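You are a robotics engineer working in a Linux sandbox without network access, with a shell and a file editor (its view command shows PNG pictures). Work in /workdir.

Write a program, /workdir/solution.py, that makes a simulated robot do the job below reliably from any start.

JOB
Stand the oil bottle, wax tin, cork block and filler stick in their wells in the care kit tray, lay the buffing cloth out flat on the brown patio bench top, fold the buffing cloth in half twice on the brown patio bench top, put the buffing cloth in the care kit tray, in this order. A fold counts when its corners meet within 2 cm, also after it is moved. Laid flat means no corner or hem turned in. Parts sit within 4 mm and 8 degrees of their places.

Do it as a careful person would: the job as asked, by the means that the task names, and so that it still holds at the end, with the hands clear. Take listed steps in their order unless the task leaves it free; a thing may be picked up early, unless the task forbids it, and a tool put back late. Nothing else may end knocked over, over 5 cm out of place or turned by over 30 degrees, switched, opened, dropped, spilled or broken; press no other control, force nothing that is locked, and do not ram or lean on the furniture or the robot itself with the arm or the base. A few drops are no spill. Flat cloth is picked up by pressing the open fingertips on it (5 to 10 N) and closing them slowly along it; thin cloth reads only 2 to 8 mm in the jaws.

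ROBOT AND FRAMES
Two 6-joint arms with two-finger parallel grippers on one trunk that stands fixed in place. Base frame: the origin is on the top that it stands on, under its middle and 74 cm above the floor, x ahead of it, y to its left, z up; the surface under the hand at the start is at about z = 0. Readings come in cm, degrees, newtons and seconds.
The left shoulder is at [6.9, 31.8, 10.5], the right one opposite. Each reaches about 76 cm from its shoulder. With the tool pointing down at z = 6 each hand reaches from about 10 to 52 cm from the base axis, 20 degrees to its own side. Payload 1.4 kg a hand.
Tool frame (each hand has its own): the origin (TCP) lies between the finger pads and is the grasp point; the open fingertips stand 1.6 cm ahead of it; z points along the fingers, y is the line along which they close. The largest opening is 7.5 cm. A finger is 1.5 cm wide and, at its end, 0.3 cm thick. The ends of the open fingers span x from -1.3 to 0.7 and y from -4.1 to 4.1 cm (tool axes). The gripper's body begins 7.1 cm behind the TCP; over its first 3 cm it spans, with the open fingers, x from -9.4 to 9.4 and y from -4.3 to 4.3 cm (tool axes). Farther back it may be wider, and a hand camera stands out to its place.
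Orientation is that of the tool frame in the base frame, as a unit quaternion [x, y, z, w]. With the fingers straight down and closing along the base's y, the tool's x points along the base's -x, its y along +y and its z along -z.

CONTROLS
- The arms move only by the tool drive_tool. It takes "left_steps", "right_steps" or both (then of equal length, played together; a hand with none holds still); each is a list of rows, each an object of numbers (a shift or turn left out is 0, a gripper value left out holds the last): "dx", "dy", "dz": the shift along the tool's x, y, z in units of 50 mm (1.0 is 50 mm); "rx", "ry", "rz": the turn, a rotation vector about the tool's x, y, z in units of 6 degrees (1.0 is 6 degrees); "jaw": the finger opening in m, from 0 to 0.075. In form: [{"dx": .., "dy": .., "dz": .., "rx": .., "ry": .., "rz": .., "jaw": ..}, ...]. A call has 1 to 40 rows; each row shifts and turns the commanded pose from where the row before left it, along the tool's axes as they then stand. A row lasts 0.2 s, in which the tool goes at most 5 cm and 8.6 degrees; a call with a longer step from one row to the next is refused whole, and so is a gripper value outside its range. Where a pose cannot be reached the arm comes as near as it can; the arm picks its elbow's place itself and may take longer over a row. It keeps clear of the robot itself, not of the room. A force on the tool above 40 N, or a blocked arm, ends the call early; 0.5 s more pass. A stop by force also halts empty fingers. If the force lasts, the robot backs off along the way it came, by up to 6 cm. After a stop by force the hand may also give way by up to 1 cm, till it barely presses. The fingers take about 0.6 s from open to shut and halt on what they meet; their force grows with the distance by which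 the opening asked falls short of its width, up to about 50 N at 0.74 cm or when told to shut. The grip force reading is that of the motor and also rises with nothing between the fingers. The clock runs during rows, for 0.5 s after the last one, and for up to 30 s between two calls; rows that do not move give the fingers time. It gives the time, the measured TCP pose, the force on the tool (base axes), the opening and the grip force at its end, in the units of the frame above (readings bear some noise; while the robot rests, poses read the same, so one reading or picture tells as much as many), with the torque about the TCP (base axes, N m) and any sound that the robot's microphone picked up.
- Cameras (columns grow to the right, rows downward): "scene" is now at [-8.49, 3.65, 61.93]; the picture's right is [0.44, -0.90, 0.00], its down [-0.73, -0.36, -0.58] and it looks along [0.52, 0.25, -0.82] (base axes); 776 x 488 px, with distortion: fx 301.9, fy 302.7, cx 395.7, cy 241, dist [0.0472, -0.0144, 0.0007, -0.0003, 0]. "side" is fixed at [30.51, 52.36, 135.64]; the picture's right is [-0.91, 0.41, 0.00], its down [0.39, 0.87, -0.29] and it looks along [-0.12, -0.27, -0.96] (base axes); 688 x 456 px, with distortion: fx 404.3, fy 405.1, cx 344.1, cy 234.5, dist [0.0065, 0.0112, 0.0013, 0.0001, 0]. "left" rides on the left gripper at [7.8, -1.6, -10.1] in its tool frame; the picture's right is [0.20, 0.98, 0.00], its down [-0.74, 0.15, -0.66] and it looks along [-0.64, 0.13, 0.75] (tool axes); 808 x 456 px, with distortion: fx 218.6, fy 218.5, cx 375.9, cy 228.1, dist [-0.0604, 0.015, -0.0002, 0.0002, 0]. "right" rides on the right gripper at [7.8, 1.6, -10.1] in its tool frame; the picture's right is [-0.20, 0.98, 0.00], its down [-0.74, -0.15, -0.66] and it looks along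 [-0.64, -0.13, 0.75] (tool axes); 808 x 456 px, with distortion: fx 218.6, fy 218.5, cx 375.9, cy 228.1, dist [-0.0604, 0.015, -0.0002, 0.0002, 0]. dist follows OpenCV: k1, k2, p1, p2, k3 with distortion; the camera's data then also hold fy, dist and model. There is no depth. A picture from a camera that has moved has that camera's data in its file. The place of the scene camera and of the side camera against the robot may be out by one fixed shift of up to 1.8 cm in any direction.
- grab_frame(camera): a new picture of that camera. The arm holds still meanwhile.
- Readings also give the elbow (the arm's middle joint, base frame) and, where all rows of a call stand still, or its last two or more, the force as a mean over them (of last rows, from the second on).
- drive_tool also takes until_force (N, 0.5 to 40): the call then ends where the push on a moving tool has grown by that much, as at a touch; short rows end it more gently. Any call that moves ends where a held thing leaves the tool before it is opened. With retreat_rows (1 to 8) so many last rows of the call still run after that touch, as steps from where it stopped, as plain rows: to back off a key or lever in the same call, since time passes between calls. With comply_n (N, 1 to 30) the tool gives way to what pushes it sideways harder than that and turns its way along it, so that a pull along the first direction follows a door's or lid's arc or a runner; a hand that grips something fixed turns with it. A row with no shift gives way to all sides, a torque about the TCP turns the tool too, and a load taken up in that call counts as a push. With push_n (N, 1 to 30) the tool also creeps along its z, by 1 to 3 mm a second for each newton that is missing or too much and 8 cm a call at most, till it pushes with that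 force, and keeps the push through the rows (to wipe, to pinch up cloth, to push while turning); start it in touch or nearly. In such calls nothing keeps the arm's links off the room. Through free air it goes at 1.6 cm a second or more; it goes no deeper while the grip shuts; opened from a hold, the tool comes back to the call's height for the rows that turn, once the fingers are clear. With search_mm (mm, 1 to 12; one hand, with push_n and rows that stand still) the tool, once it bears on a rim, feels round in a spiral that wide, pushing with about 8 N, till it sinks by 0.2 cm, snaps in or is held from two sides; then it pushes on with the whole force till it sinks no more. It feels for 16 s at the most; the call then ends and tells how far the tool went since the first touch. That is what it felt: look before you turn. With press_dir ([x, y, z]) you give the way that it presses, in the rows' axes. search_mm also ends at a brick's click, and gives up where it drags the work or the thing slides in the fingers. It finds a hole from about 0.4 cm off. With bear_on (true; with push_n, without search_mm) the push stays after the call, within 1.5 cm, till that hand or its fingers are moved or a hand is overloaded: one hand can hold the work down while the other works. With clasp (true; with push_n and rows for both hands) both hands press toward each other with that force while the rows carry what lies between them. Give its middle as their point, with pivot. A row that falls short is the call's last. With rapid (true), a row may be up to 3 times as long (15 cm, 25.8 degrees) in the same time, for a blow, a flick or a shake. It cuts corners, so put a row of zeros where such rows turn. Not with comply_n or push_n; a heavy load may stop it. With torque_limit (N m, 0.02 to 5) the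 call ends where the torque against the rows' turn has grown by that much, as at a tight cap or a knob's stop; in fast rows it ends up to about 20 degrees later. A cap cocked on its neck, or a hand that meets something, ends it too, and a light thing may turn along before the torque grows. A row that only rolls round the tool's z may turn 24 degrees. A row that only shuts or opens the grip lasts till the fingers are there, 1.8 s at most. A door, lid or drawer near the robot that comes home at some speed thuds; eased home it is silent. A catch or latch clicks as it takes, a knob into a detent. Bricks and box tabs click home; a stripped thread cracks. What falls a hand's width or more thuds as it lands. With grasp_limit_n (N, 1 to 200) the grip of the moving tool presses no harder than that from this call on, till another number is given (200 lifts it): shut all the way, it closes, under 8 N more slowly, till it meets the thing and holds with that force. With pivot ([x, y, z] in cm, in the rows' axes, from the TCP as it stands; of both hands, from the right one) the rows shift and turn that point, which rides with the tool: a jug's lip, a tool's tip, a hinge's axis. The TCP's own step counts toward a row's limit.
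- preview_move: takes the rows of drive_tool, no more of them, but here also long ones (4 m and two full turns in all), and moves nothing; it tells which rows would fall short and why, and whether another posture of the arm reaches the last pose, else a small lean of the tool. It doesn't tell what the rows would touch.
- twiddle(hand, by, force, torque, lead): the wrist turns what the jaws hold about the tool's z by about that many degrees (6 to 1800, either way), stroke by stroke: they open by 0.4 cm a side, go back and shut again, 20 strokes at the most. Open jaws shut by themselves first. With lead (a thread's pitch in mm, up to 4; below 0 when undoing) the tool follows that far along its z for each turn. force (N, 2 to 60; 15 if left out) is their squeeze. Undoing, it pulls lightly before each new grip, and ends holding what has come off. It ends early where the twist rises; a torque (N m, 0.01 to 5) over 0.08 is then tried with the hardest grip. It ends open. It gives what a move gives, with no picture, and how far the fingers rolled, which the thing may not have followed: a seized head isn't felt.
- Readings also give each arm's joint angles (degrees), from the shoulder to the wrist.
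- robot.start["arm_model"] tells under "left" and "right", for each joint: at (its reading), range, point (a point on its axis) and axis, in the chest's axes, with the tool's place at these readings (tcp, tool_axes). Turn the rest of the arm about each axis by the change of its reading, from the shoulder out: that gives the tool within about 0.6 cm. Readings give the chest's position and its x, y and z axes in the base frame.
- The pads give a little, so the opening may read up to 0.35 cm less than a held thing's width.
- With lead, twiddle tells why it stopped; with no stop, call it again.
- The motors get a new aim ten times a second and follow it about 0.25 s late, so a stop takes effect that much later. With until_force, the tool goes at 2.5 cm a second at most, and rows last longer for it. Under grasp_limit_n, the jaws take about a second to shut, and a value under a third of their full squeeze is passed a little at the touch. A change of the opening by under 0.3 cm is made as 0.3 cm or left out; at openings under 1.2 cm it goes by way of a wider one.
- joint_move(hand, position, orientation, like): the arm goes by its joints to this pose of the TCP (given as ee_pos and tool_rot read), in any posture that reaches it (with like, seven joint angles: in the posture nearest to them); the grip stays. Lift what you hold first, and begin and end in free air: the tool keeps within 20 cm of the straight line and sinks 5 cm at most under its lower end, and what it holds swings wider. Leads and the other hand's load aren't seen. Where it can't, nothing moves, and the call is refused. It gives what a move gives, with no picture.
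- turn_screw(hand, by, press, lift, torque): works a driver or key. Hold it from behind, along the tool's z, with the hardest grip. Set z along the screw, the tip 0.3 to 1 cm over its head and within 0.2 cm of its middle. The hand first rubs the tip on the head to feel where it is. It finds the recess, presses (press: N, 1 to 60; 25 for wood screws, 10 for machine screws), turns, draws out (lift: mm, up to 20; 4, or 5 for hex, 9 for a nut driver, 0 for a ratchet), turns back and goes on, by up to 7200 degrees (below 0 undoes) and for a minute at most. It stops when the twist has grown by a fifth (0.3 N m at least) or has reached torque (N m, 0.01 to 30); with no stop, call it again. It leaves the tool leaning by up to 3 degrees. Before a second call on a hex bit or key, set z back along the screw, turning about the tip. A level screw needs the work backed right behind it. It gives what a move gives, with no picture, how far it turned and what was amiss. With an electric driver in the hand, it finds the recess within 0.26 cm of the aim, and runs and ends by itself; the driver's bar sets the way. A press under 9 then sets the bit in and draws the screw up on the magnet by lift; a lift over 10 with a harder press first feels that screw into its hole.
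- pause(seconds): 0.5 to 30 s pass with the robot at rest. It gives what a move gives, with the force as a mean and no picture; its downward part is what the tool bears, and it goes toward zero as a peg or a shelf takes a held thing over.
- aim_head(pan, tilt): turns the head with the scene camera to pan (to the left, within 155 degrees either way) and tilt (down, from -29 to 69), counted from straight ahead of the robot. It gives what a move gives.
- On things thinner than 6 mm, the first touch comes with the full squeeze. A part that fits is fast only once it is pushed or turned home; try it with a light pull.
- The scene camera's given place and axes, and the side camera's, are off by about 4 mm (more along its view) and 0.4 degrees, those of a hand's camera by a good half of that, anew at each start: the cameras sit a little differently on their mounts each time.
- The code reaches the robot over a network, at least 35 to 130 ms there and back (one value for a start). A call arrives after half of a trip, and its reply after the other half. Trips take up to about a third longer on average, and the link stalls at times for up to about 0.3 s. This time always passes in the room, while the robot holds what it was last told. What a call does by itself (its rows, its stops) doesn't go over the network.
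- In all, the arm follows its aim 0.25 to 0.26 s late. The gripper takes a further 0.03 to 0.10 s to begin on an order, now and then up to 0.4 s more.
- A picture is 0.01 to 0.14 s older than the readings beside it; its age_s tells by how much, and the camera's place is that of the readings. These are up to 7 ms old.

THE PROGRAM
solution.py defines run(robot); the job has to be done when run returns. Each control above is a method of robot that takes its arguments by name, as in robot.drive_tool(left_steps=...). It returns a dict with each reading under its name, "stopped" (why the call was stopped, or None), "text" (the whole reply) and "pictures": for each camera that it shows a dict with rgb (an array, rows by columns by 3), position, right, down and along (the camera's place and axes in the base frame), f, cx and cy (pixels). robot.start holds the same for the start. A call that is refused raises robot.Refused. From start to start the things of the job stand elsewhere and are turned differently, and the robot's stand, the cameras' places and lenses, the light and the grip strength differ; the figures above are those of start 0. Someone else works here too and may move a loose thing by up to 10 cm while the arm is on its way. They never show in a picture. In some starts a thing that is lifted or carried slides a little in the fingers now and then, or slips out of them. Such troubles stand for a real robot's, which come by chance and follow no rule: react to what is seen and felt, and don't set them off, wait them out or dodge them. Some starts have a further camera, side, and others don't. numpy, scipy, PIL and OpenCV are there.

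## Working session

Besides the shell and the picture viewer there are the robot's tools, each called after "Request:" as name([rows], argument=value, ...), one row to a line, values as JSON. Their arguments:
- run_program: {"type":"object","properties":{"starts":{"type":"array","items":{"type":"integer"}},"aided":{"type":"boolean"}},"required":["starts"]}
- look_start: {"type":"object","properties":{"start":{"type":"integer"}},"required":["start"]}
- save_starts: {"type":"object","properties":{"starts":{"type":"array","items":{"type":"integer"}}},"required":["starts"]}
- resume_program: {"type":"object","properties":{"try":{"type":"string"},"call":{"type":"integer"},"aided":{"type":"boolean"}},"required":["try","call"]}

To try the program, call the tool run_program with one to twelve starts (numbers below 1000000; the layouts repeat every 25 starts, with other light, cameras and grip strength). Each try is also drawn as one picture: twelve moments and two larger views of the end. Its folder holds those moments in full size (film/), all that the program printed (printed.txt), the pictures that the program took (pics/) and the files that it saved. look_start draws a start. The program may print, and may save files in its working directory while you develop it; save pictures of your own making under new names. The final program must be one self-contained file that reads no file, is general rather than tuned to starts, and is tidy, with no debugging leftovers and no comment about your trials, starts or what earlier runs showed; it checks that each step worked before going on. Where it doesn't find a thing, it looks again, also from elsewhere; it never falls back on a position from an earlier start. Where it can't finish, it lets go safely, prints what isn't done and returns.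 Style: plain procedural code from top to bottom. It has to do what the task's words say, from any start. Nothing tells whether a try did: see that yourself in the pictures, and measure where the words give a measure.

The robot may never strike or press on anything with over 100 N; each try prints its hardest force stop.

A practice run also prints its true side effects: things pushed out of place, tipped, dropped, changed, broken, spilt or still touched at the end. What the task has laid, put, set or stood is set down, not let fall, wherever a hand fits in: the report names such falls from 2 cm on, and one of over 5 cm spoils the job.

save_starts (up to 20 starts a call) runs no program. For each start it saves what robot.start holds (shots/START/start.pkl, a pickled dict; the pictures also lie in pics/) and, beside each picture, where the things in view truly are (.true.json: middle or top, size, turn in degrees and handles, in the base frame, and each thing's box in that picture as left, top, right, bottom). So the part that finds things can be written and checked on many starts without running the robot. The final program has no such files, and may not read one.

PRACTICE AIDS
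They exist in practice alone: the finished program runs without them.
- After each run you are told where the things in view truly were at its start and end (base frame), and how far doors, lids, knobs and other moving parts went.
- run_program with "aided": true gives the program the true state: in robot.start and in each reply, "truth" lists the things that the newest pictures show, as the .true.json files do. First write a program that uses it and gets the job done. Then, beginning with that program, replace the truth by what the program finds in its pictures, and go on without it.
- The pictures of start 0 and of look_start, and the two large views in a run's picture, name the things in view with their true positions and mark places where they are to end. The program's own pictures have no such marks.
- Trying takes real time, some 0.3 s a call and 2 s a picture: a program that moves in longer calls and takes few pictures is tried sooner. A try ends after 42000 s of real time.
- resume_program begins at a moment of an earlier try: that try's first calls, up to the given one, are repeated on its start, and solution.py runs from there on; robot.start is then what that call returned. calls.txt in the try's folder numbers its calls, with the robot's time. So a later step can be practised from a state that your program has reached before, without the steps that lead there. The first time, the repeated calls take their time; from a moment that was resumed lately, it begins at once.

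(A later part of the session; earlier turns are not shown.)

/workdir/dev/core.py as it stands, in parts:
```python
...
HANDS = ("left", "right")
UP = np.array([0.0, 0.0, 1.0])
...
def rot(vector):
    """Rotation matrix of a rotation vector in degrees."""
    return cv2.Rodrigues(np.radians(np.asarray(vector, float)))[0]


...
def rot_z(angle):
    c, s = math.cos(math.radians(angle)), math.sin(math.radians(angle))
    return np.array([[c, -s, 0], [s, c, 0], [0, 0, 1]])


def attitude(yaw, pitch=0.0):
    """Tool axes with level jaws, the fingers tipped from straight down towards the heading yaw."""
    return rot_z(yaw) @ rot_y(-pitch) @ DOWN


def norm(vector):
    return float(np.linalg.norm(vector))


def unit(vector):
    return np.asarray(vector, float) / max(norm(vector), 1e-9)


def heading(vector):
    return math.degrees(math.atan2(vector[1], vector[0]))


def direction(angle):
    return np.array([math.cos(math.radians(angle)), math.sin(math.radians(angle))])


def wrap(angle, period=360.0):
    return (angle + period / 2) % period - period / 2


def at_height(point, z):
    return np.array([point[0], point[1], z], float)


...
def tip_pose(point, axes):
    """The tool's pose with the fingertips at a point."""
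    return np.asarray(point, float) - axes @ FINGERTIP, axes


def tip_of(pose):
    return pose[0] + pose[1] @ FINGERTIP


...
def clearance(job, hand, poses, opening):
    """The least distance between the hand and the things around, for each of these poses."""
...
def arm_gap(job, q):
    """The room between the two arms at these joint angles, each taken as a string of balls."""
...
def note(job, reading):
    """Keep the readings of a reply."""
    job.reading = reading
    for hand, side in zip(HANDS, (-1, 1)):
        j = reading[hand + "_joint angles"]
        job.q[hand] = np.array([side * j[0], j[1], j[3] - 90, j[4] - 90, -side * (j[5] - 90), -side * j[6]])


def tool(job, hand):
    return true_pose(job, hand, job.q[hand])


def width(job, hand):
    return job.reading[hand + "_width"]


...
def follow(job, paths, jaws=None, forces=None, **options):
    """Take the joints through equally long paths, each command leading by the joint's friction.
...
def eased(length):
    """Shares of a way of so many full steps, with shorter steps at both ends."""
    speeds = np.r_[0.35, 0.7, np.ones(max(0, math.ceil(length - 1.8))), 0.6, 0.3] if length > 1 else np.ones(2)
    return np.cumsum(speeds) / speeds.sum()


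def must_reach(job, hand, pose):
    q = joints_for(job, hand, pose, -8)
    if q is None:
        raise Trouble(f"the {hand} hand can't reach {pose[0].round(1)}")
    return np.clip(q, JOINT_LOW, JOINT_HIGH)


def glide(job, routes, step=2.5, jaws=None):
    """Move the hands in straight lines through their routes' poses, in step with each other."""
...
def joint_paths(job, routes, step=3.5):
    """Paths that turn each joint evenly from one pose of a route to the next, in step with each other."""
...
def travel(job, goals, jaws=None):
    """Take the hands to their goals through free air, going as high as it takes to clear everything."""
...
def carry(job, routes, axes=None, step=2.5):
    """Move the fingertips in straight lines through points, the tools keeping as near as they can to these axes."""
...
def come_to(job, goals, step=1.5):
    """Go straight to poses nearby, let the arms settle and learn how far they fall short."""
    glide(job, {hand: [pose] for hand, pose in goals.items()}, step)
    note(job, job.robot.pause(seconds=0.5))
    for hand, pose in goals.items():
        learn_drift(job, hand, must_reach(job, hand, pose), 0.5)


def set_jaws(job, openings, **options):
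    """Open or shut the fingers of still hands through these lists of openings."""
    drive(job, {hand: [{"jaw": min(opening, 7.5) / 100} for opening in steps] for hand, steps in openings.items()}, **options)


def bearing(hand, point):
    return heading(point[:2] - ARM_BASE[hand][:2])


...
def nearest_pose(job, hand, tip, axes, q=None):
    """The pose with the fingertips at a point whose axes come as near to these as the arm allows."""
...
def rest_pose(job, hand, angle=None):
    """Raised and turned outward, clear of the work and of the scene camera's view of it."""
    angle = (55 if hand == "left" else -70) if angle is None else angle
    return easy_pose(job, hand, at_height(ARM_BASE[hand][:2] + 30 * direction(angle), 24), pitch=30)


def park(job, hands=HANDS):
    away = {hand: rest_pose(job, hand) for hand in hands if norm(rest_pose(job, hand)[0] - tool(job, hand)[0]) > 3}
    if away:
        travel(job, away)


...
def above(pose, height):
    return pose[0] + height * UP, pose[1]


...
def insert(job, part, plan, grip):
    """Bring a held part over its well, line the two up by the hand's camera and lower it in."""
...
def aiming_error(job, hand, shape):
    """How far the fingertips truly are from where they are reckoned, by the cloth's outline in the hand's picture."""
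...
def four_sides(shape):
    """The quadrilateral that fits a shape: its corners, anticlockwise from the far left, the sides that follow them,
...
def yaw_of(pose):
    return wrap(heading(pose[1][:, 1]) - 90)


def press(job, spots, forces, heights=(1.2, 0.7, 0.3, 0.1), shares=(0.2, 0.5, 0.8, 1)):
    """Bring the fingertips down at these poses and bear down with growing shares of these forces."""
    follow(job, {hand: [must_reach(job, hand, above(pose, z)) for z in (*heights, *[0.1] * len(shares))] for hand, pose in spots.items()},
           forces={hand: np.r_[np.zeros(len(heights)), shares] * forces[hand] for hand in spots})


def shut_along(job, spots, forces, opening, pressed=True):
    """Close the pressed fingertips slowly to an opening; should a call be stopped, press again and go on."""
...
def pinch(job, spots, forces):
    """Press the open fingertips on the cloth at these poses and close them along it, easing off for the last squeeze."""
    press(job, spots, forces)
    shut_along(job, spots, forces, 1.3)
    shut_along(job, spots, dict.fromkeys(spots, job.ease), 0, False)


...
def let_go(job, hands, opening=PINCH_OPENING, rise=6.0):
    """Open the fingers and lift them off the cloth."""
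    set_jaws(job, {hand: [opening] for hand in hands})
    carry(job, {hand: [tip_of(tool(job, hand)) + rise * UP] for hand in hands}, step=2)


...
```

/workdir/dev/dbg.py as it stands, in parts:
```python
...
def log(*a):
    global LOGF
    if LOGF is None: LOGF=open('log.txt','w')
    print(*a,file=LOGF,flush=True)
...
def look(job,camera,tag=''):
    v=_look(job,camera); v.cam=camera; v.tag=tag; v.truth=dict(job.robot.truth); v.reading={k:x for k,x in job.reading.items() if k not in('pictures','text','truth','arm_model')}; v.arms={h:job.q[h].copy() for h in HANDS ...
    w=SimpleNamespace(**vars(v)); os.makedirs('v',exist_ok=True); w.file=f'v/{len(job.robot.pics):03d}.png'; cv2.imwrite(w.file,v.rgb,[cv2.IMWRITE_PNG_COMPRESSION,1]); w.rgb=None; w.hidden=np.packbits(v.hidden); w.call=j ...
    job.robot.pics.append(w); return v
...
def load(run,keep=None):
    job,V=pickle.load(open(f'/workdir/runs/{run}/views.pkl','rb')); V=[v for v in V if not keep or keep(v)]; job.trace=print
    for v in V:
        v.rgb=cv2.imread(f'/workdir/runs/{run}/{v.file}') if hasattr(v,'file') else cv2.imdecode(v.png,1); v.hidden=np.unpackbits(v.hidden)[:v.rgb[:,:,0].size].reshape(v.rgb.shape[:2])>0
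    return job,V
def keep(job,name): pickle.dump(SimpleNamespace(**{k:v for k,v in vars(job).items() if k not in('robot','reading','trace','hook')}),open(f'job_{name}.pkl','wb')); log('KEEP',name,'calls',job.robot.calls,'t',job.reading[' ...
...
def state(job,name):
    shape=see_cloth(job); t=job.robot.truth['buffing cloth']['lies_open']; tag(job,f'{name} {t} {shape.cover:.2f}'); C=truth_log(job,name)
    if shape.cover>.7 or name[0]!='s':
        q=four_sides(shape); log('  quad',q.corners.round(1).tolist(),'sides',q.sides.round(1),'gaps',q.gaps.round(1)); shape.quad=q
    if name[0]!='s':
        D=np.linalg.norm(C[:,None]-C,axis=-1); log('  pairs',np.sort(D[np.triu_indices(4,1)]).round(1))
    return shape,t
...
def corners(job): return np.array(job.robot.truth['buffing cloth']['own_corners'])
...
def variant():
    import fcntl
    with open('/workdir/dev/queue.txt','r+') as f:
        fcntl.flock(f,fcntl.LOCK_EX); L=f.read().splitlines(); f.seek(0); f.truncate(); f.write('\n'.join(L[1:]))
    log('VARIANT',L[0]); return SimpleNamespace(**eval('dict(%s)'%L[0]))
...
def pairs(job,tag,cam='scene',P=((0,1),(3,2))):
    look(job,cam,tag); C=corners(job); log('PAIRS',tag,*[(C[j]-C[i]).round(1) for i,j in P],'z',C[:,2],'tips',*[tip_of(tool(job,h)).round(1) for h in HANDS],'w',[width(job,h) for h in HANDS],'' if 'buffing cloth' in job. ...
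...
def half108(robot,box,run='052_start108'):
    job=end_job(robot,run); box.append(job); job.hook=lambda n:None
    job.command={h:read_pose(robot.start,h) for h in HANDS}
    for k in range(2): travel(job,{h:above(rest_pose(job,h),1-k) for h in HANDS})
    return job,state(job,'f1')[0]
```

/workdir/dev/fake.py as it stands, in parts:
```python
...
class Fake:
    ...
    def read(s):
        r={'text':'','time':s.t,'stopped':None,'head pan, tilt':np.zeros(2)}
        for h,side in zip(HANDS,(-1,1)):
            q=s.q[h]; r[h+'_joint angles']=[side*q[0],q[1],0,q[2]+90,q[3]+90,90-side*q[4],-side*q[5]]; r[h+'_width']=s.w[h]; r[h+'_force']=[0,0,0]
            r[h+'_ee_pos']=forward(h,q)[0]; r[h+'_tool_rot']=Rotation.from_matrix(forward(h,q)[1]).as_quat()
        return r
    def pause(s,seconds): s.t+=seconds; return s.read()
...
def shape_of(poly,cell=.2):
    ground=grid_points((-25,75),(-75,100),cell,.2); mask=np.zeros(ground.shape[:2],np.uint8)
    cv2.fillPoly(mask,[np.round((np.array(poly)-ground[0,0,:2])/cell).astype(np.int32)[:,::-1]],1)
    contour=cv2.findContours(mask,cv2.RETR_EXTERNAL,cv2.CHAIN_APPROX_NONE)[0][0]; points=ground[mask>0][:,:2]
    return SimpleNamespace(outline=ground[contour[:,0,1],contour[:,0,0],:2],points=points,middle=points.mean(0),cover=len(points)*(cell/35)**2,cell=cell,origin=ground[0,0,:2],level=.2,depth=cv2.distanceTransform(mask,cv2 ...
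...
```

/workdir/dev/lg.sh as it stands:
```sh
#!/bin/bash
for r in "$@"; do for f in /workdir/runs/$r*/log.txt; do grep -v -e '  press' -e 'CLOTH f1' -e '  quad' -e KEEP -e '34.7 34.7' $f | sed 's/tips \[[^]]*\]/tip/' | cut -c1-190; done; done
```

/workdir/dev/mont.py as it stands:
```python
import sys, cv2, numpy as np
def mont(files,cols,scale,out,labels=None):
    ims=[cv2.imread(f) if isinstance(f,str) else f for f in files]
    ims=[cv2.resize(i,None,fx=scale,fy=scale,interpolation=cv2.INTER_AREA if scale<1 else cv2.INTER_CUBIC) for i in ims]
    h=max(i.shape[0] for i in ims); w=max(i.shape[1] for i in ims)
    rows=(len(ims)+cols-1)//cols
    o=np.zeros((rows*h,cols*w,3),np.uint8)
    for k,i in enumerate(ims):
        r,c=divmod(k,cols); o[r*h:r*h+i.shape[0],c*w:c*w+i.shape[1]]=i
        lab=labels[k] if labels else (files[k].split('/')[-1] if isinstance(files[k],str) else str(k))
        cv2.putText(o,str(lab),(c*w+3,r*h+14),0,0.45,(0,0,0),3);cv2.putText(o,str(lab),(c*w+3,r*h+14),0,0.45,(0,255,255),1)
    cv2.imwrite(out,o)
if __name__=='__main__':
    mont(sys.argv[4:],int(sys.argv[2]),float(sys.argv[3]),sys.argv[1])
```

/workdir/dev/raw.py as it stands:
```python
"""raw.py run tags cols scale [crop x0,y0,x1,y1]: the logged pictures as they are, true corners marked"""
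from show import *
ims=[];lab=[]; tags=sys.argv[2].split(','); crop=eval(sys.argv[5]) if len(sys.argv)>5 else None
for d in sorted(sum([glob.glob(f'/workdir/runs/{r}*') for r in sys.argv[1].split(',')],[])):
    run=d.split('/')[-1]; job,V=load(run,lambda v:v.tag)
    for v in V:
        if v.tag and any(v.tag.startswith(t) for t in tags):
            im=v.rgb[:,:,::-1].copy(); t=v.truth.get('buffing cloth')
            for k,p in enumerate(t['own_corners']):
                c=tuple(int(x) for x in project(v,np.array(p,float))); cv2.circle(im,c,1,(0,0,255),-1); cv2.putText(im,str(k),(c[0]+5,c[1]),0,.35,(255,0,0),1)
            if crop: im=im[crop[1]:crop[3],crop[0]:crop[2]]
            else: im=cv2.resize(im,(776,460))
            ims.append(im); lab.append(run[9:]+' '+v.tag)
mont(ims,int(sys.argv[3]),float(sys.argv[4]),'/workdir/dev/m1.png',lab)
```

```bash
cd /workdir; dev/lg.sh 087 088; python3 dev/show.py 087,088 f1,tw 4 1.1
```

```text
VARIANT run='052_start108',to=(36,-20),th=-65,pts=dict(left=(-3,11),right=(-3,-11)),force=5,st=0.04
  choice 9.9 [ 2.9 41.7  0. ] [3.  4.4 0. ]
PAIRS tw [ 0.8 -0.2  0.1] [ 0.9 -0.5  0.9] [17.4 30.2  0. ] z [0.1 0.2 1.  0.1] tip [ 26.3 -30.1  -0.1] w [0.0, 0.0] 
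   F [[-5.4, 3.6, 4.2], [3.6, -2.0, 2.3]] off [array([-0.9, -0.2]), array([ 0.2, -0.7])] 10.3
PAIRS tw [ 0.6 -0.6  0. ] [ 0.4 -0.9  0.9] [30.1 16.5  0. ] z [0.1 0.1 1.  0.1] tip [ 24.  -22.9  -0.2] w [0.0, 0.0] 
   F [[-0.8, 0.2, 9.2], [4.1, -1.8, 2.2]] off [array([-2.5,  0.1]), array([-0.3, -0.9])] 7.8
  pairs [ 0.8  1.3 34.  34.  34.2 34.3]
PAIRS end [ 0.6 -0.6  0. ] [ 0.4 -0.9  0.9] [30.2 16.2  0. ] z [0.1 0.1 1.  0.1] tip [ 16.4 -58.9  22.3] w [0.0, 0.0] 
VARIANT run='053_start108',to=(36,-20),th=-65,pts=dict(left=(-3,11),right=(-3,-11)),force=5,st=0.04
  pairs [ 1.2  1.4 34.4 35.  35.2 35.8]
  choice 9.9 [ 2.9 -1.2  0. ] [ 3.  -2.8  0. ]
FAILED [raised(job, hand, pose, height * share) for pose, share in (
        (tool(job, hand), 0.5), (tool(job, hand), 1), (goal, 1), (goal, 0.5), (goal, 0))] for hand, goal in goals.items()})
  File "/workdir/dev/core.py", line 694, in joint_paths
    stops = {hand: np.array([job.q[hand], *(must_reach(job, hand, pose) for pose in route)]) for hand, route in routes.items()}
                            ^^^^^^^^^^^^^^^^^^^^^^^^^^^^^^^^^^^^^^^^^^^^^^^^^^^^^^^^^^^^^^^
  File "/workdir/dev/core.py", line 694, in <genexpr>
    stops = {hand: np.array([job.q[hand], *(must_reach(job, hand, pose) for pose in route)]) for hand, route in routes.items()}
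                                            ~~~~~~~~~~^^^^^^^^^^^^^^^^^
  File "/workdir/dev/core.py", line 678, in must_reach
    raise Trouble(f"the {hand} hand can't reach {pose[0].round(1)}")
core.Trouble: the left hand can't reach [ 35.9 -12.    5.7]
```

View /workdir/dev/m1.png

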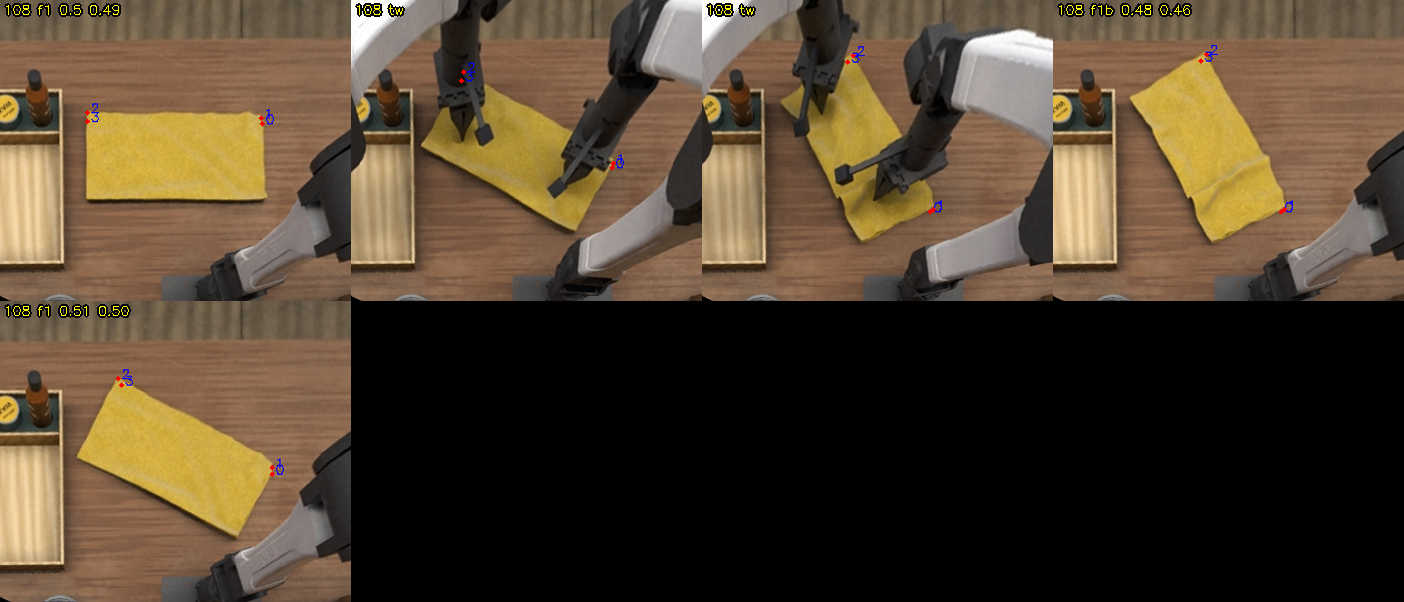

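```bash
cd /workdir
cat > dev/x_f2.py <<'E'
import sys; sys.path.insert(0,'/workdir/dev')
from dbg import *
def slide(job,src,dst,pts,force,st=0.):
    n=int(max(norm(dst[0]-src[0])+abs(dst[1]-src[1])*.22,3)/1.5)+1
    def at(h,s):
        c=src[0]+s*(dst[0]-src[0]); y=src[1]+s*(dst[1]-src[1]); return c+rot_z(y)[:2,:2]@(np.array(pts[h])*(1+st*s**.7))
    D=dst[1]-src[1]; opts={}
    def pose(h,s,yaw,pitch,z=.1): p=at(h,s); return nearest_pose(job,h,at_height(p,z),rot(-pitch*rot_z(bearing(h,p))[:,1])@attitude(yaw+s*D))
    for h in pts:
        opts[h]=[]
        for off,pitch in itertools.product((-60,-30,0,30,60),(0,20)):
            yaw=bearing(h,at(h,.5))-D/2+off; P=[pose(h,s,yaw,pitch) for s in (0,.5,1)]
            err=max(abs(wrap(yaw_of(p)-yaw-s*D)) for p,s in zip(P,(0,.5,1))); opts[h].append((min(3,clearance(job,h,P,1).min())-err/8-pitch/60,yaw,pitch,[must_reach(job,h,p) for p in P]))
    sc,l,r=max(((l[0]+r[0]+min(4,*[arm_gap(job,dict(zip(HANDS,q))) for q in zip(l[3],r[3])]),l,r) for l in opts['left'] for r in opts['right']),key=lambda x:x[0]); log('  choice',round(sc,1),np.round(l[:3],1),np.round(r[:3],1))
    ch=dict(zip(HANDS,(l[1:3],r[1:3]))); spots={h:pose(h,0,*ch[h]) for h in pts}
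    travel(job,{h:pose(h,0,*ch[h],3) for h in pts},dict.fromkeys(spots,0))
    press(job,spots,dict.fromkeys(spots,force))
    follow(job,{h:[must_reach(job,h,pose(h,s,*ch[h])) for s in eased(n)] for h in pts},forces={h:[force]*len(eased(n)) for h in pts})
    carry(job,{h:[tip_of(tool(job,h))+6*UP] for h in pts},step=2)
def strip_frame(shape):
    Q=shape.quad.corners; k=min(range(4),key=lambda k:abs(wrap(heading(Q[k]-Q[k-1])-90))*0+ (norm(Q[k]-Q[k-1])<26)*1000+(Q[k]+Q[k-1])@(1,-1))
    C,O=(Q[k]+Q[k-1])/2,(Q[k-2]+Q[k-3])/2; return C,O
def turn(job,shape,V):
    C,O=strip_frame(shape)
    slide(job,((C+O)/2,heading(O-C)),(np.array(V.to),V.turn),dict(left=(-3,12),right=(-3,-12)),5,V.taut)
def fold2(job,shape,V):
    C,O=strip_frame(shape); out=unit(O-C); yaw=heading(out)
    P={'left':C+V.ci*out,'right':O-V.oi*out}; T=dict(zip(HANDS,V.tilt))
    spots={h:tip_pose(at_height(P[h],0),attitude(yaw,T[h])) for h in HANDS}
    travel(job,{h:above(spots[h],4) for h in HANDS},dict.fromkeys(HANDS,4.4)); note(job,job.robot.pause(seconds=.5))
    spots={h:(p[0]-core.aiming_error(job,h,shape),p[1]) for h,p in spots.items()}
    for h,f in zip(HANDS,V.force):
        job.ease=max(4,f*V.ease); come_to(job,{h:above(spots[h],1.6)}); pinch(job,{h:spots[h]},{h:f})
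        if h=='left': come_to(job,{h:above(spots[h],V.pre)}); job.hook('pre')
    job.hook('shut')
    apart=norm(P['left']-P['right'])+V.st; th=V.th; way=V.way*direction(th+90); E=np.array(V.end); L0=tip_of(spots['left'])[:2]
    def place(L,t,z,lean): 
        return {h:nearest_pose(job,h,at_height(L+s*apart*direction(t),z),rot(-lean*at_height(direction(t+180),0))@attitude(t,T[h]),job.q[h]) for h,s in zip(HANDS,(0,1))}
    def go(stops,step=2.5):
        ps=[place(*s) for s in stops]; follow(job,joint_paths(job,{h:[p[h] for p in ps] for h in HANDS},step))
    S=E-way
    go([(L0,yaw,3,0),(L0,yaw,7,0)],2); job.hook('tent')
    if hasattr(job.robot,'truth'): log('  tent',[round(norm(c-tip_of(tool(job,'right'))),1) for c in corners(job)])
    go([(L0+s*(S-L0),yaw+a*(th-yaw),z,-V.lean*a) for s,a,z in ((0,.2,11),(.1,.5,15),(.3,.8,V.H),(.7,1,V.H),(1,1,V.H))],2)
    note(job,job.robot.pause(seconds=1)); job.hook('hang')
    go([(E-s*way,th,z,-V.lean) for s,z in V.path]); job.hook('laid')
    let_go(job,HANDS)
DEF=dict(to=(37,-21),turn=-68,taut=.12,force=(8,26),ease=.35,pre=1.0,tilt=(30,-12),lean=20,ci=1.4,oi=2.0,st=0.5,th=-85,way=-21,end=(28,-11),H=19,path=((0.92,16.3),(0.58,14),(0.29,10.5),(0,5.5)))
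@guarded
def run(robot,box):
    V=SimpleNamespace(**{**DEF,**vars(variant())}); job,shape=half108(robot,box)
    job.hook=lambda n:(pairs(job,n,P=((0,1),(0,2),(0,3))),look(job,'right','r'+n),look(job,'left','l'+n))
    turn(job,shape,V); shape,t=state(job,'f1b')
    fold2(job,shape,V); shape,t=state(job,'f2'); pairs(job,'end',P=((0,1),(0,2),(0,3))); keep(job,'quarter')
E
cat > dev/t66.py <<'E'
import sys; sys.path.insert(0,'/workdir/dev')
from fake import *
import x_f2
x_f2.log=print
job=pickle.load(open('/workdir/runs/053_start108/views.pkl','rb'))[0]; job.trace=print; job.hook=lambda n:print(n,len(job.robot.rows))
for h in HANDS: job.q[h]=must_reach(job,h,rest_pose(job,h))
Fake(job)
def mk(c,yaw):
    shape=shape_of([np.array(c)+rot_z(yaw)[:2,:2]@p for p in ((8.7,17.5),(-8.7,17.5),(-8.7,-17.5),(8.7,-17.5))]); shape.quad=four_sides(shape); return shape
V=SimpleNamespace(**{**x_f2.DEF,**eval('dict(%s)'%sys.argv[1])})
try: x_f2.turn(job,mk((33.5,-23),0),V); park(job); x_f2.fold2(job,mk(np.array(V.to)-(1,0),V.turn+3),V)
except Trouble as e: print('T',e)
for r in job.robot.rows: print(r[-1].round(1),r[:,6:9].min(0).round(1))
E
python3 dev/t66.py "" | grep -v press; cp dev/x_f2.py solution.py; echo "pre=1.0" > dev/queue.txt
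```

```text
  choice 9.9 [ 2.9 44.5  0. ] [ 3.  31.4  0. ]
  pinch left [ 32.9 -14.5] yaw -65 tilt 30 off [-0.9  1.6 -2. ] w 0.24
pre 12
  pinch right [ 38.8 -27. ] yaw -65 tilt 12 off [-0.4 -1.1 -1.9] w 0.24
shut 17
tent 18
hang 19
laid 20
[ 30.5 -11.    3.   30.5 -35.    3.   11.5   5.2   7.7   0.    0. ] [11.5  3.9  7.7]
[ 30.2  -9.9  -1.6  30.2 -34.7  -0.4  12.1   3.    4.2   3.4   1. ] [11.6  3.   4.2]
[ 46.8 -11.3  -3.   23.  -23.3  -0.4  12.    0.8   4.2  21.6   1.3] [12.   0.8  4. ]
[ 46.8 -11.3   3.   23.  -23.3   5.6  12.4   5.4   8.4  25.5   1.3] [12.   1.3  4.8]
[ 23.6  55.2  22.6  16.5 -58.9  22.6  47.1  15.5  15.4  30.   30. ] [12.4  3.1  8.5]
[ 32.9 -14.5   4.   38.8 -27.    4.    4.2   4.7   7.7  30.   12. ] [3.9 3.4 7.7]
[ 32.9 -14.5   1.6  38.8 -27.    4.    4.9   2.6   7.7  30.   12. ] [4.3 2.6 7.7]
[ 31.  -11.2  -3.9  38.8 -27.    4.    4.2  -0.1   7.7  20.5  12. ] [ 4.1 -0.3  7.7]
[ 31.  -11.2  -3.9  38.8 -27.    4.    4.2  -0.1   7.7  20.5  12. ] [ 4.2 -0.1  7.7]
[ 32.  -12.9  -2.   38.8 -27.    4.    4.1   0.4   7.7  25.3  12. ] [ 4.1 -0.   7.7]
[ 32.  -12.9  -2.   38.8 -27.    4.    4.1   0.4   7.7  25.3  12. ] [4.1 0.4 7.7]
[ 32.9 -14.5   1.   38.8 -27.    4.    4.9   2.1   7.7  30.   12. ] [4.2 0.6 7.7]
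[ 32.9 -14.5   1.   38.8 -27.    1.6   4.4   2.1   5.3  30.   12. ] [4.4 2.1 5.3]
[ 32.9 -14.5   1.   37.5 -30.1  -5.4   4.9   2.1  -1.6  30.    9.2] [ 4.3  2.1 -1.6]
[ 32.9 -14.5   1.   37.5 -30.1  -5.4   4.9   2.1  -1.4  30.    9.2] [ 4.9  2.1 -1.5]
[ 32.9 -14.5   1.   38.4 -28.1  -1.9   4.6   2.1   1.9  30.    9.8] [ 4.4  2.1 -0.3]
[ 32.9 -14.5   1.   38.4 -28.1  -1.9   4.6   2.1   2.   30.    9.8] [4.6 2.1 2. ]
[ 32.9 -14.5   7.   39.1 -27.4   7.    4.5   7.5  10.7  30.   12. ] [4.5 2.3 2.6]
[ 48.9  -9.2  19.   50.2 -23.5  19.    9.4   6.3  21.9  54.   20.3] [ 3.1  6.3 11.4]
[ 28.  -11.    5.5  29.3 -25.3   5.5   4.4   5.9   8.5  35.5  23.2] [3.5 3.7 8.5]
[ 28.  -11.    5.5  29.3 -25.3   5.5   4.4   5.9   7.8  35.5  23.2] [4.4 5.9 7.8]
[ 28.  -11.   11.5  29.3 -25.3  11.5   4.    9.4  14.5  35.5  13.7] [4.  6.3 8.4]
```

Request:
resume_program(try="052_start108", call=272, aided=true)

```text
start 108: the program ran to its end; ended at 635 s after 55 calls; force stops 0; side effects: none; picture: runs/089_start108/film.png
truly, at the start (base frame, cm): worktop oil bottle middle [42.6, 29.3, 5.2], turned 31.0 degrees; wax tin middle [42.1, -13.8, 1.9], turned 126.0 degrees; cork block middle [50.9, 5.6, 1.9], turned 99.0 degrees; filler stick middle [49.2, 17.9, 3.4], turned 178.0 degrees; buffing cloth middle [1.6, 58.6, 2.2], its own corners [[14.3, 62.4, 0.4], [2.4, 64.9, 0.1], [-9.1, 63.7, 0.1], [-3.6, 49.6, 0.1]], 21% lying open; brown patio bench top top [22.0, -20.0, 0.0], turned -90.0 degrees; care kit tray top [23.6, 12.0, 0.6], turned -90.0 degrees; care kit tray middle [27.5, 12.0, 1.8], turned 90.0 degrees
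truly, at the end (base frame, cm): worktop oil bottle middle [39.5, 3.4, 5.8], turned -77.0 degrees; wax tin middle [39.6, 9.8, 2.5], turned 128.0 degrees; cork block middle [39.6, 17.0, 2.5], turned -90.0 degrees; filler stick middle [39.7, 21.9, 4.0], turned -169.0 degrees; buffing cloth middle [35.6, -13.9, 1.1], its own corners [[35.2, -11.3, 0.1], [41.5, -24.3, 0.1], [43.0, -25.0, 0.5], [48.3, -11.6, 0.1]], 30% lying open; brown patio bench top top [22.0, -20.0, 0.0], turned -90.0 degrees; care kit tray top [23.5, 12.0, 0.6], turned -90.0 degrees; care kit carton middle [-0.5, -66.0, 5.5], turned 96.0 degrees
```

```bash
cd /workdir; dev/lg.sh 089; python3 dev/raw.py 089 r,l,f 4 0.5
```

```text
VARIANT pre=1.0
  choice 9.9 [ 2.9 45.   0. ] [ 3.  61.8  0. ]
  pairs [ 0.8  1.3 34.7 34.8 35.  35.1]
aim left [0.01 1.84 0.18] [ 0.02 -0.82 -0.3 ] 24 0.4
aim right [ 1.29  0.49 -0.05] [ 0.06 -0.28 -0.63] 49 0.5
  pinch left [ 33.2 -15.8] yaw -63 tilt 30 off [0.2 0.  0.2] w 0.2
PAIRS pre [ 0.5 -0.5  0. ] [31.3 14.7  0.8] [31.4 15.3 -0.1] z [0.2 0.2 1.  0.1] tip [ 39.5 -26.3   3.8] w [0.2, 4.41] 
STOPPED drive_tool stopped in row 3 (right hand): the held thing left the tool; the commanded pose is now the measured one
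STOPPED drive_tool stopped in row 2 (right hand): the held thing left the tool; the commanded pose is now the measured one
  pinch right [ 38.1 -26.5] yaw -63 tilt 12 off [-0.3 -0.4 -0.1] w 0.41
PAIRS shut [ 0.5 -0.4  0. ] [28.8 12.8  0.7] [28.9 13.5 -0.1] z [0.2 0.2 0.9 0.1] tip [ 37.8 -26.9  -0.1] w [0.2, 0.41] 
PAIRS tent [ 2.1 -0.3  0. ] [26.8 11.7  0.6] [27.5 13.8 -0.1] z [0.2 0.2 0.8 0.1] tip [ 38.8 -27.8   6.3] w [0.2, 0.23] 
  tent [16.3, 14.8, 15.3, 16.9]
PAIRS hang [ 12.1 -12.2   2.7] [ 12.6 -12.4   2.6] [11.3 -4.8 -0.1] z [0.2 2.9 2.8 0.1] tip [ 49.4 -22.3  18.2] w [0.2, 0.23] 
PAIRS laid [  6.3 -12.9   0. ] [  7.9 -13.7   0.4] [13.1 -0.6  0. ] z [0.1 0.1 0.5 0.1] tip [ 28.9 -24.3   5.1] w [0.2, 0.23] 
CLOTH f2  [[35.2, -11.3, 0.1], [41.5, -24.3, 0.1], [43.0, -25.0, 0.5], [48.3, -11.6, 0.1]] 0.3 t 634.6 calls 54
  pairs [ 1.7 13.1 14.4 14.4 14.4 15.8]
PAIRS end [  6.3 -13.    0. ] [  7.8 -13.7   0.4] [13.1 -0.3  0. ] z [0.1 0.1 0.5 0.1] tip [ 16.7 -58.9  21.9] w [4.0, 4.03] 
```

View /workdir/dev/m1.png

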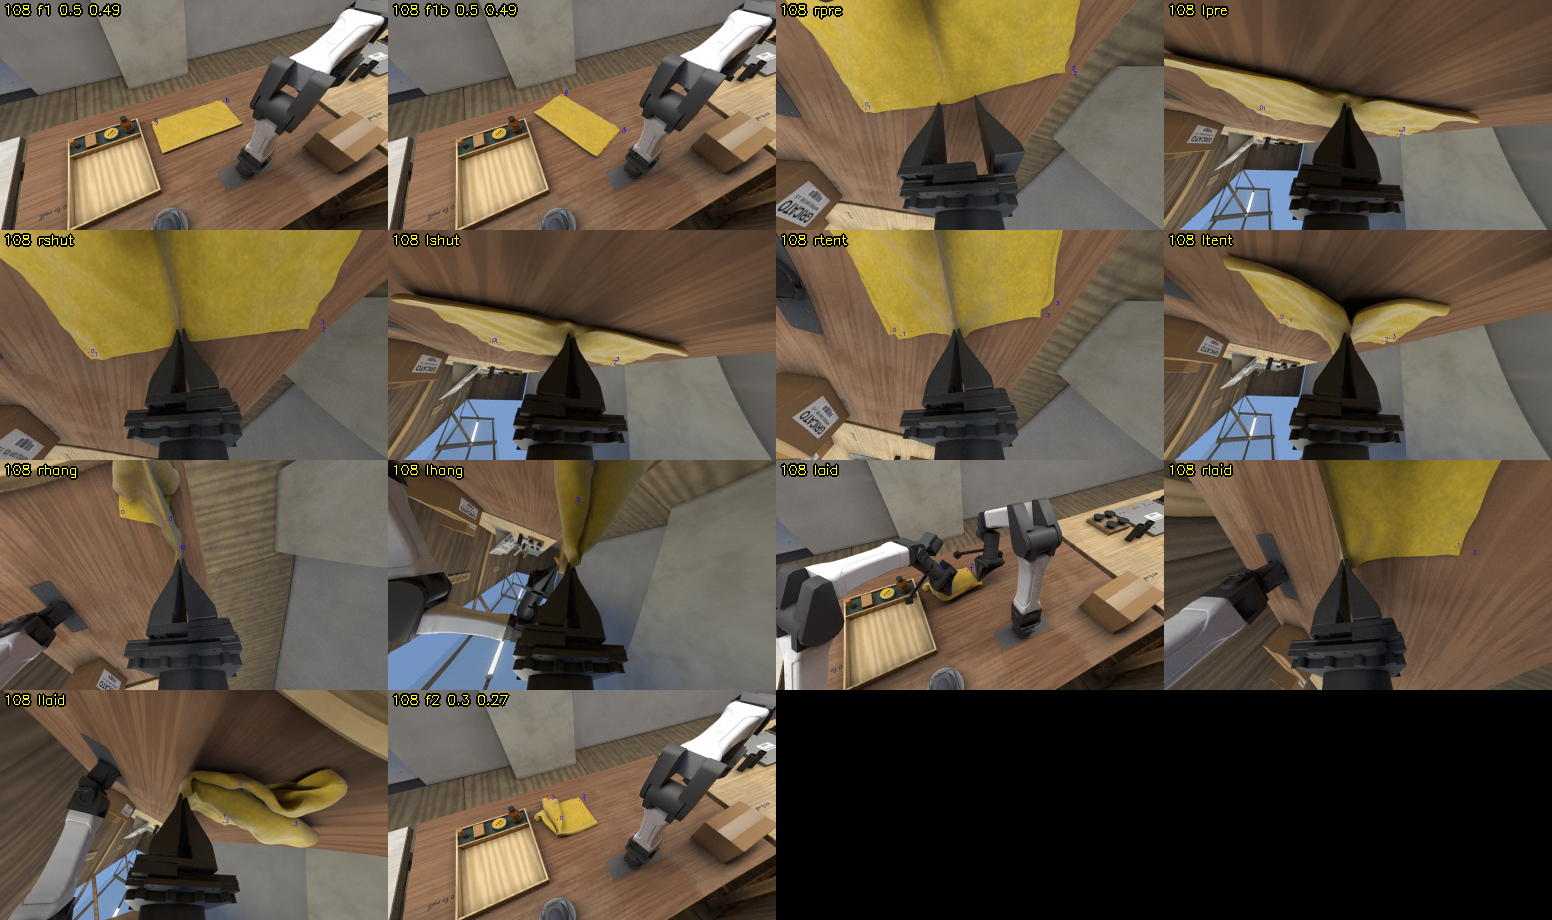

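```bash
cd /workdir; sed -n 272,292p runs/089*/calls.txt; grep -a "CLOTH f1b" runs/089*/log.txt; cat > dev/x_pin.py <<'E'
import sys; sys.path.insert(0,'/workdir/dev')
from dbg import *
from x_f2 import strip_frame
def fast_pinch(job,spots,forces,limit):
    press(job,spots,forces)
    try: set_jaws(job,{h:[0,0,0] for h in spots},grasp_limit_n=limit)
    except Trouble: set_jaws(job,{h:[0,0,0] for h in spots},grasp_limit_n=200)
    log('  fast w',[width(job,h) for h in spots])
def edge_pinch(job,h,point,out,pitch,force,side,op=4.4,inset=3.2):
    """on-finger stays at inset inside the edge point"""
    yaw=heading(out)+side*90; A=attitude(yaw,pitch); mid=lambda w:tip_pose(at_height(point-(inset-w/2)*out,0),A)
    travel(job,{h:above(mid(op),3)},{h:op}); come_to(job,{h:above(mid(op),1.6)}); press(job,{h:mid(op)},{h:force})
    for _ in range(6):
        try:
            ws=np.linspace(width(job,h),1.3,2+int((width(job,h)-1.3)/.45))[1:]
            follow(job,{h:[must_reach(job,h,above(mid(w),.1)) for w in ws]},{h:ws},{h:[force]*len(ws)}); break
        except Trouble: pass
    shut_along(job,{h:mid(0.6)},{h:5},0,False); log('  edge w',width(job,h)); return mid(.6)
DEF=dict(mode='slow',f=10,pre=3.5,oi=2.,du=0,tilt=(30,-12),op=4.4,limit=200,lf=8,side=1,inset=3.2)
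@guarded
def run(robot,box):
    V=SimpleNamespace(**{**DEF,**vars(variant())}); job,shape=half108(robot,box,'089_start108')
    job.hook=lambda n:(look(job,'right','r'+n))
    C,O=strip_frame(shape); out=unit(O-C); yaw=heading(out); al=direction(yaw+90)
    P={'left':C+1.4*out+V.du*al,'right':O-V.oi*out+V.du*al}; T=dict(zip(HANDS,V.tilt)); err={'left':np.array([0,1.4,0]),'right':np.array([1.2,.45,0])}
    spots={h:tip_pose(at_height(P[h],0)-err[h],attitude(yaw,T[h])) for h in HANDS}
    hands=HANDS if V.pre is not None else ['right']
    travel(job,{h:above(spots[h],4) for h in hands if h=='left' or V.mode!='edge'},dict(left=4.4,right=V.op))
    if V.pre is not None:
        job.ease=4; come_to(job,{'left':above(spots['left'],1.6)}); pinch(job,{'left':spots['left']},{'left':V.lf}); come_to(job,{'left':above(spots['left'],V.pre)})
    R={'right':spots['right']}; job.ease=max(4,.35*V.f)
    if V.mode=='edge': spots['right']=edge_pinch(job,'right',O+V.du*al-err['right'][:2],out,0,V.f,V.side,V.op,V.inset)
    else:
        come_to(job,{'right':above(spots['right'],1.6)}); job.hook('pre')
        if V.mode=='slow': pinch(job,R,{'right':V.f})
        else: fast_pinch(job,R,{'right':V.f},V.limit)
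    w=width(job,'right'); job.hook('shut')
    glide(job,{h:[above(spots[h],7)] for h in hands},2); job.hook('tent'); Cn=corners(job); d=[norm(c-tip_of(tool(job,'right'))) for c in Cn]
    log('RESULT w',w,width(job,'right'),'d',np.round(d,1),'gap',round(d[0]-d[1]+d[3]-d[2],1))
E
cp dev/x_pin.py solution.py; cat > dev/queue.txt <<'E'
f=10,pre=3.5
E
```

```text
272 545.0 s grab_frame
273 546.4 s drive_tool
274 547.4 s drive_tool
275 547.5 s grab_frame
276 554.9 s drive_tool
277 557.2 s drive_tool
278 561.1 s drive_tool
279 563.2 s drive_tool
280 570.9 s drive_tool
281 571.0 s grab_frame
282 578.6 s drive_tool
283 579.7 s pause
284 579.8 s grab_frame
285 580.0 s grab_frame
286 581.9 s drive_tool
287 583.1 s pause
288 585.4 s drive_tool
289 587.8 s drive_tool
290 588.8 s drive_tool
291 590.4 s drive_tool
292 591.6 s drive_tool
CLOTH f1b  [[23.0, -34.7, 0.1], [23.6, -35.3, 0.1], [55.1, -20.8, 1.0], [54.8, -19.9, 0.1]] 0.5 t 570.9 calls 9
```

Request:
resume_program(try="089_start108", call=281, aided=true)

```text
start 108: the program ran to its end; ended at 610 s after 22 calls; force stops 0; side effects: ck cloth is still touched; picture: runs/090_start108/film.png
truly, at the start (base frame, cm): worktop oil bottle middle [42.6, 29.3, 5.2], turned 31.0 degrees; wax tin middle [42.1, -13.8, 1.9], turned 126.0 degrees; cork block middle [50.9, 5.6, 1.9], turned 99.0 degrees; filler stick middle [49.2, 17.9, 3.4], turned 178.0 degrees; buffing cloth middle [1.6, 58.6, 2.2], its own corners [[14.3, 62.4, 0.4], [2.4, 64.9, 0.1], [-9.1, 63.7, 0.1], [-3.6, 49.6, 0.1]], 21% lying open; brown patio bench top top [22.0, -20.0, 0.0], turned -90.0 degrees; care kit tray top [23.6, 12.0, 0.6], turned -90.0 degrees; care kit tray middle [27.5, 12.0, 1.8], turned 90.0 degrees
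truly, at the end (base frame, cm): worktop oil bottle middle [39.5, 3.4, 5.8], turned -77.0 degrees; wax tin middle [39.6, 9.8, 2.5], turned 128.0 degrees; cork block middle [39.6, 17.0, 2.5], turned -90.0 degrees; filler stick middle [39.7, 21.9, 4.0], turned -169.0 degrees; buffing cloth middle [35.5, -20.2, 2.4], its own corners [[26.8, -33.0, 0.2], [28.2, -33.3, 0.2], [51.1, -22.5, 0.9], [50.8, -21.6, 0.1]], 38% lying open; brown patio bench top top [22.0, -20.0, 0.0], turned -90.0 degrees; care kit tray top [23.5, 12.0, 0.6], turned -90.0 degrees; care kit tray middle [27.5, 12.0, 1.8], turned 90.0 degrees
```

```bash
cd /workdir; dev/lg.sh 090; python3 dev/raw.py 090 r 3 0.6
```

```text
VARIANT f=10,pre=3.5
  pairs [ 0.8  1.3 34.7 34.8 35.  35.1]
  pinch left [ 33.2 -15.5] yaw -63 tilt 30 off [-0.1 -0.2  0.2] w 0.55
  pinch right [ 38.2 -26.5] yaw -63 tilt 12 off [-0.4 -0.1  0. ] w 0.41
RESULT w 0.41 0.41 d [14.5 13.6 15.  15.3] gap 1.1
```

View /workdir/dev/m1.png

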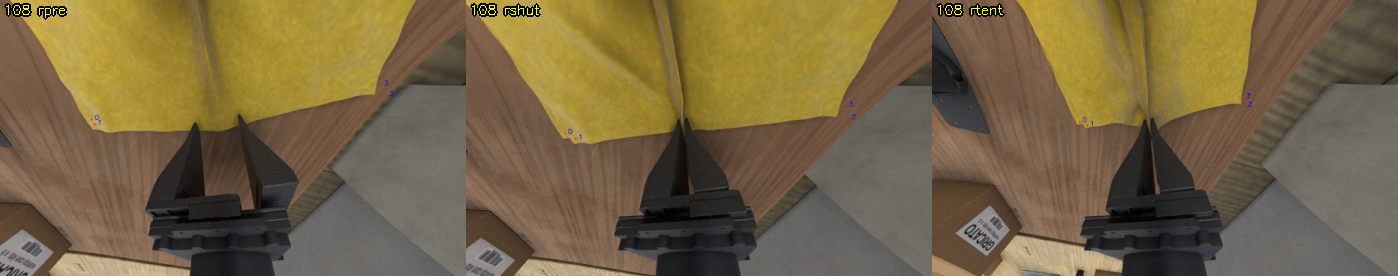

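```bash
cd /workdir; python3 - <<'E'
s=open('dev/x_pin.py').read()
s+='''    carry(job,{h:[at_height(tip_of(spots[h])+at_height(4*al,0),15)] for h in hands},step=2.5); job.hook('high'); Cn=corners(job)
    log('HIGH',width(job,'right'),(Cn[1]-Cn[0]).round(1),(Cn[2]-Cn[3]).round(1),[round(norm(c-tip_of(tool(job,'right'))),1) for c in Cn])
'''
s=s.replace("    glide(job,{h:[above(spots[h],7)]","    core.keeps_apart=lambda *a:True\n    glide(job,{h:[above(spots[h],7)]")
open('dev/x_pin.py','w').write(s); open('solution.py','w').write(s)
E
cat > dev/queue.txt <<'E'
f=10,pre=3.5
f=7,pre=5,du=0.4
f=14,pre=3.5,mode='fast',du=-0.4
f=8,pre=3.5,mode='edge',side=1
E
```

```text
(no output)
```

Request:
resume_program(try="089_start108", call=281, aided=true)

```text
start 108: the program ran to its end; ended at 616 s after 25 calls; force stops 0; side effects: ck cloth is still touched; picture: runs/091_start108/film.png
truly, at the start (base frame, cm): worktop oil bottle middle [42.6, 29.3, 5.2], turned 31.0 degrees; wax tin middle [42.1, -13.8, 1.9], turned 126.0 degrees; cork block middle [50.9, 5.6, 1.9], turned 99.0 degrees; filler stick middle [49.2, 17.9, 3.4], turned 178.0 degrees; buffing cloth middle [1.6, 58.6, 2.2], its own corners [[14.3, 62.4, 0.4], [2.4, 64.9, 0.1], [-9.1, 63.7, 0.1], [-3.6, 49.6, 0.1]], 21% lying open; brown patio bench top top [22.0, -20.0, 0.0], turned -90.0 degrees; care kit tray top [23.6, 12.0, 0.6], turned -90.0 degrees; care kit tray middle [27.5, 12.0, 1.8], turned 90.0 degrees
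truly, at the end (base frame, cm): worktop oil bottle middle [39.5, 3.4, 5.8], turned -77.0 degrees; wax tin middle [39.6, 9.8, 2.5], turned 128.0 degrees; cork block middle [39.6, 17.0, 2.5], turned -90.0 degrees; filler stick middle [39.7, 21.9, 4.0], turned -169.0 degrees; buffing cloth middle [38.4, -18.4, 7.6], its own corners [[36.9, -27.3, 0.1], [38.6, -27.4, 0.5], [46.6, -23.7, 0.2], [46.0, -23.1, 0.1]], 14% lying open; brown patio bench top top [22.0, -20.0, 0.0], turned -90.0 degrees; care kit tray top [23.5, 12.0, 0.6], turned -90.0 degrees; care kit tray middle [27.5, 12.0, 1.8], turned 90.0 degrees
```

Request:
resume_program(try="089_start108", call=281, aided=true)

```text
start 108: the program ran to its end; ended at 621 s after 26 calls; force stops 0; side effects: ck cloth is still touched; picture: runs/092_start108/film.png
truly, at the start (base frame, cm): worktop oil bottle middle [42.6, 29.3, 5.2], turned 31.0 degrees; wax tin middle [42.1, -13.8, 1.9], turned 126.0 degrees; cork block middle [50.9, 5.6, 1.9], turned 99.0 degrees; filler stick middle [49.2, 17.9, 3.4], turned 178.0 degrees; buffing cloth middle [1.6, 58.6, 2.2], its own corners [[14.3, 62.4, 0.4], [2.4, 64.9, 0.1], [-9.1, 63.7, 0.1], [-3.6, 49.6, 0.1]], 21% lying open; brown patio bench top top [22.0, -20.0, 0.0], turned -90.0 degrees; care kit tray top [23.6, 12.0, 0.6], turned -90.0 degrees; care kit tray middle [27.5, 12.0, 1.8], turned 90.0 degrees
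truly, at the end (base frame, cm): worktop oil bottle middle [39.5, 3.4, 5.8], turned -77.0 degrees; wax tin middle [39.6, 9.8, 2.5], turned 128.0 degrees; cork block middle [39.6, 17.0, 2.5], turned -90.0 degrees; filler stick middle [39.7, 21.9, 4.0], turned -169.0 degrees; buffing cloth middle [38.9, -18.5, 7.9], its own corners [[37.7, -26.9, 0.1], [39.3, -27.1, 0.4], [46.1, -25.0, 0.6], [45.6, -23.6, 0.1]], 13% lying open; brown patio bench top top [22.0, -20.0, 0.0], turned -90.0 degrees; care kit tray top [23.5, 12.0, 0.6], turned -90.0 degrees; care kit tray middle [27.5, 12.0, 1.8], turned 90.0 degrees
```

Request:
resume_program(try="089_start108", call=281, aided=true)

```text
start 108: the program ran to its end; ended at 607 s after 22 calls; force stops 0; side effects: ck cloth is still touched; picture: runs/093_start108/film.png
truly, at the start (base frame, cm): worktop oil bottle middle [42.6, 29.3, 5.2], turned 31.0 degrees; wax tin middle [42.1, -13.8, 1.9], turned 126.0 degrees; cork block middle [50.9, 5.6, 1.9], turned 99.0 degrees; filler stick middle [49.2, 17.9, 3.4], turned 178.0 degrees; buffing cloth middle [1.6, 58.6, 2.2], its own corners [[14.3, 62.4, 0.4], [2.4, 64.9, 0.1], [-9.1, 63.7, 0.1], [-3.6, 49.6, 0.1]], 21% lying open; brown patio bench top top [22.0, -20.0, 0.0], turned -90.0 degrees; care kit tray top [23.6, 12.0, 0.6], turned -90.0 degrees; care kit tray middle [27.5, 12.0, 1.8], turned 90.0 degrees
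truly, at the end (base frame, cm): worktop oil bottle middle [39.5, 3.4, 5.8], turned -77.0 degrees; wax tin middle [39.6, 9.8, 2.5], turned 128.0 degrees; cork block middle [39.6, 17.0, 2.5], turned -90.0 degrees; filler stick middle [39.7, 21.9, 4.0], turned -169.0 degrees; buffing cloth middle [37.9, -18.5, 8.1], its own corners [[36.4, -26.8, 0.1], [37.9, -27.5, 0.5], [45.7, -23.4, 0.3], [45.1, -22.8, 0.1]], 12% lying open; brown patio bench top top [22.0, -20.0, 0.0], turned -90.0 degrees; care kit tray top [23.5, 12.0, 0.6], turned -90.0 degrees; care kit tray middle [27.5, 12.0, 1.8], turned 90.0 degrees
```

Request:
resume_program(try="089_start108", call=281, aided=true)

```text
start 108: the program ran to its end; ended at 617 s after 25 calls; force stops 0; side effects: ck cloth is still touched; picture: runs/094_start108/film.png
truly, at the start (base frame, cm): worktop oil bottle middle [42.6, 29.3, 5.2], turned 31.0 degrees; wax tin middle [42.1, -13.8, 1.9], turned 126.0 degrees; cork block middle [50.9, 5.6, 1.9], turned 99.0 degrees; filler stick middle [49.2, 17.9, 3.4], turned 178.0 degrees; buffing cloth middle [1.6, 58.6, 2.2], its own corners [[14.3, 62.4, 0.4], [2.4, 64.9, 0.1], [-9.1, 63.7, 0.1], [-3.6, 49.6, 0.1]], 21% lying open; brown patio bench top top [22.0, -20.0, 0.0], turned -90.0 degrees; care kit tray top [23.6, 12.0, 0.6], turned -90.0 degrees; care kit tray middle [27.5, 12.0, 1.8], turned 90.0 degrees
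truly, at the end (base frame, cm): worktop oil bottle middle [39.5, 3.4, 5.8], turned -77.0 degrees; wax tin middle [39.6, 9.8, 2.5], turned 128.0 degrees; cork block middle [39.6, 17.0, 2.5], turned -90.0 degrees; filler stick middle [39.7, 21.9, 4.0], turned -169.0 degrees; buffing cloth middle [38.8, -18.5, 8.4], its own corners [[35.4, -26.8, 0.1], [38.6, -26.6, 0.7], [45.5, -26.7, 4.7], [45.0, -25.3, 2.1]], 15% lying open; brown patio bench top top [22.0, -20.0, 0.0], turned -90.0 degrees; care kit tray top [23.5, 12.0, 0.6], turned -90.0 degrees; care kit tray middle [27.5, 12.0, 1.8], turned 90.0 degrees
```

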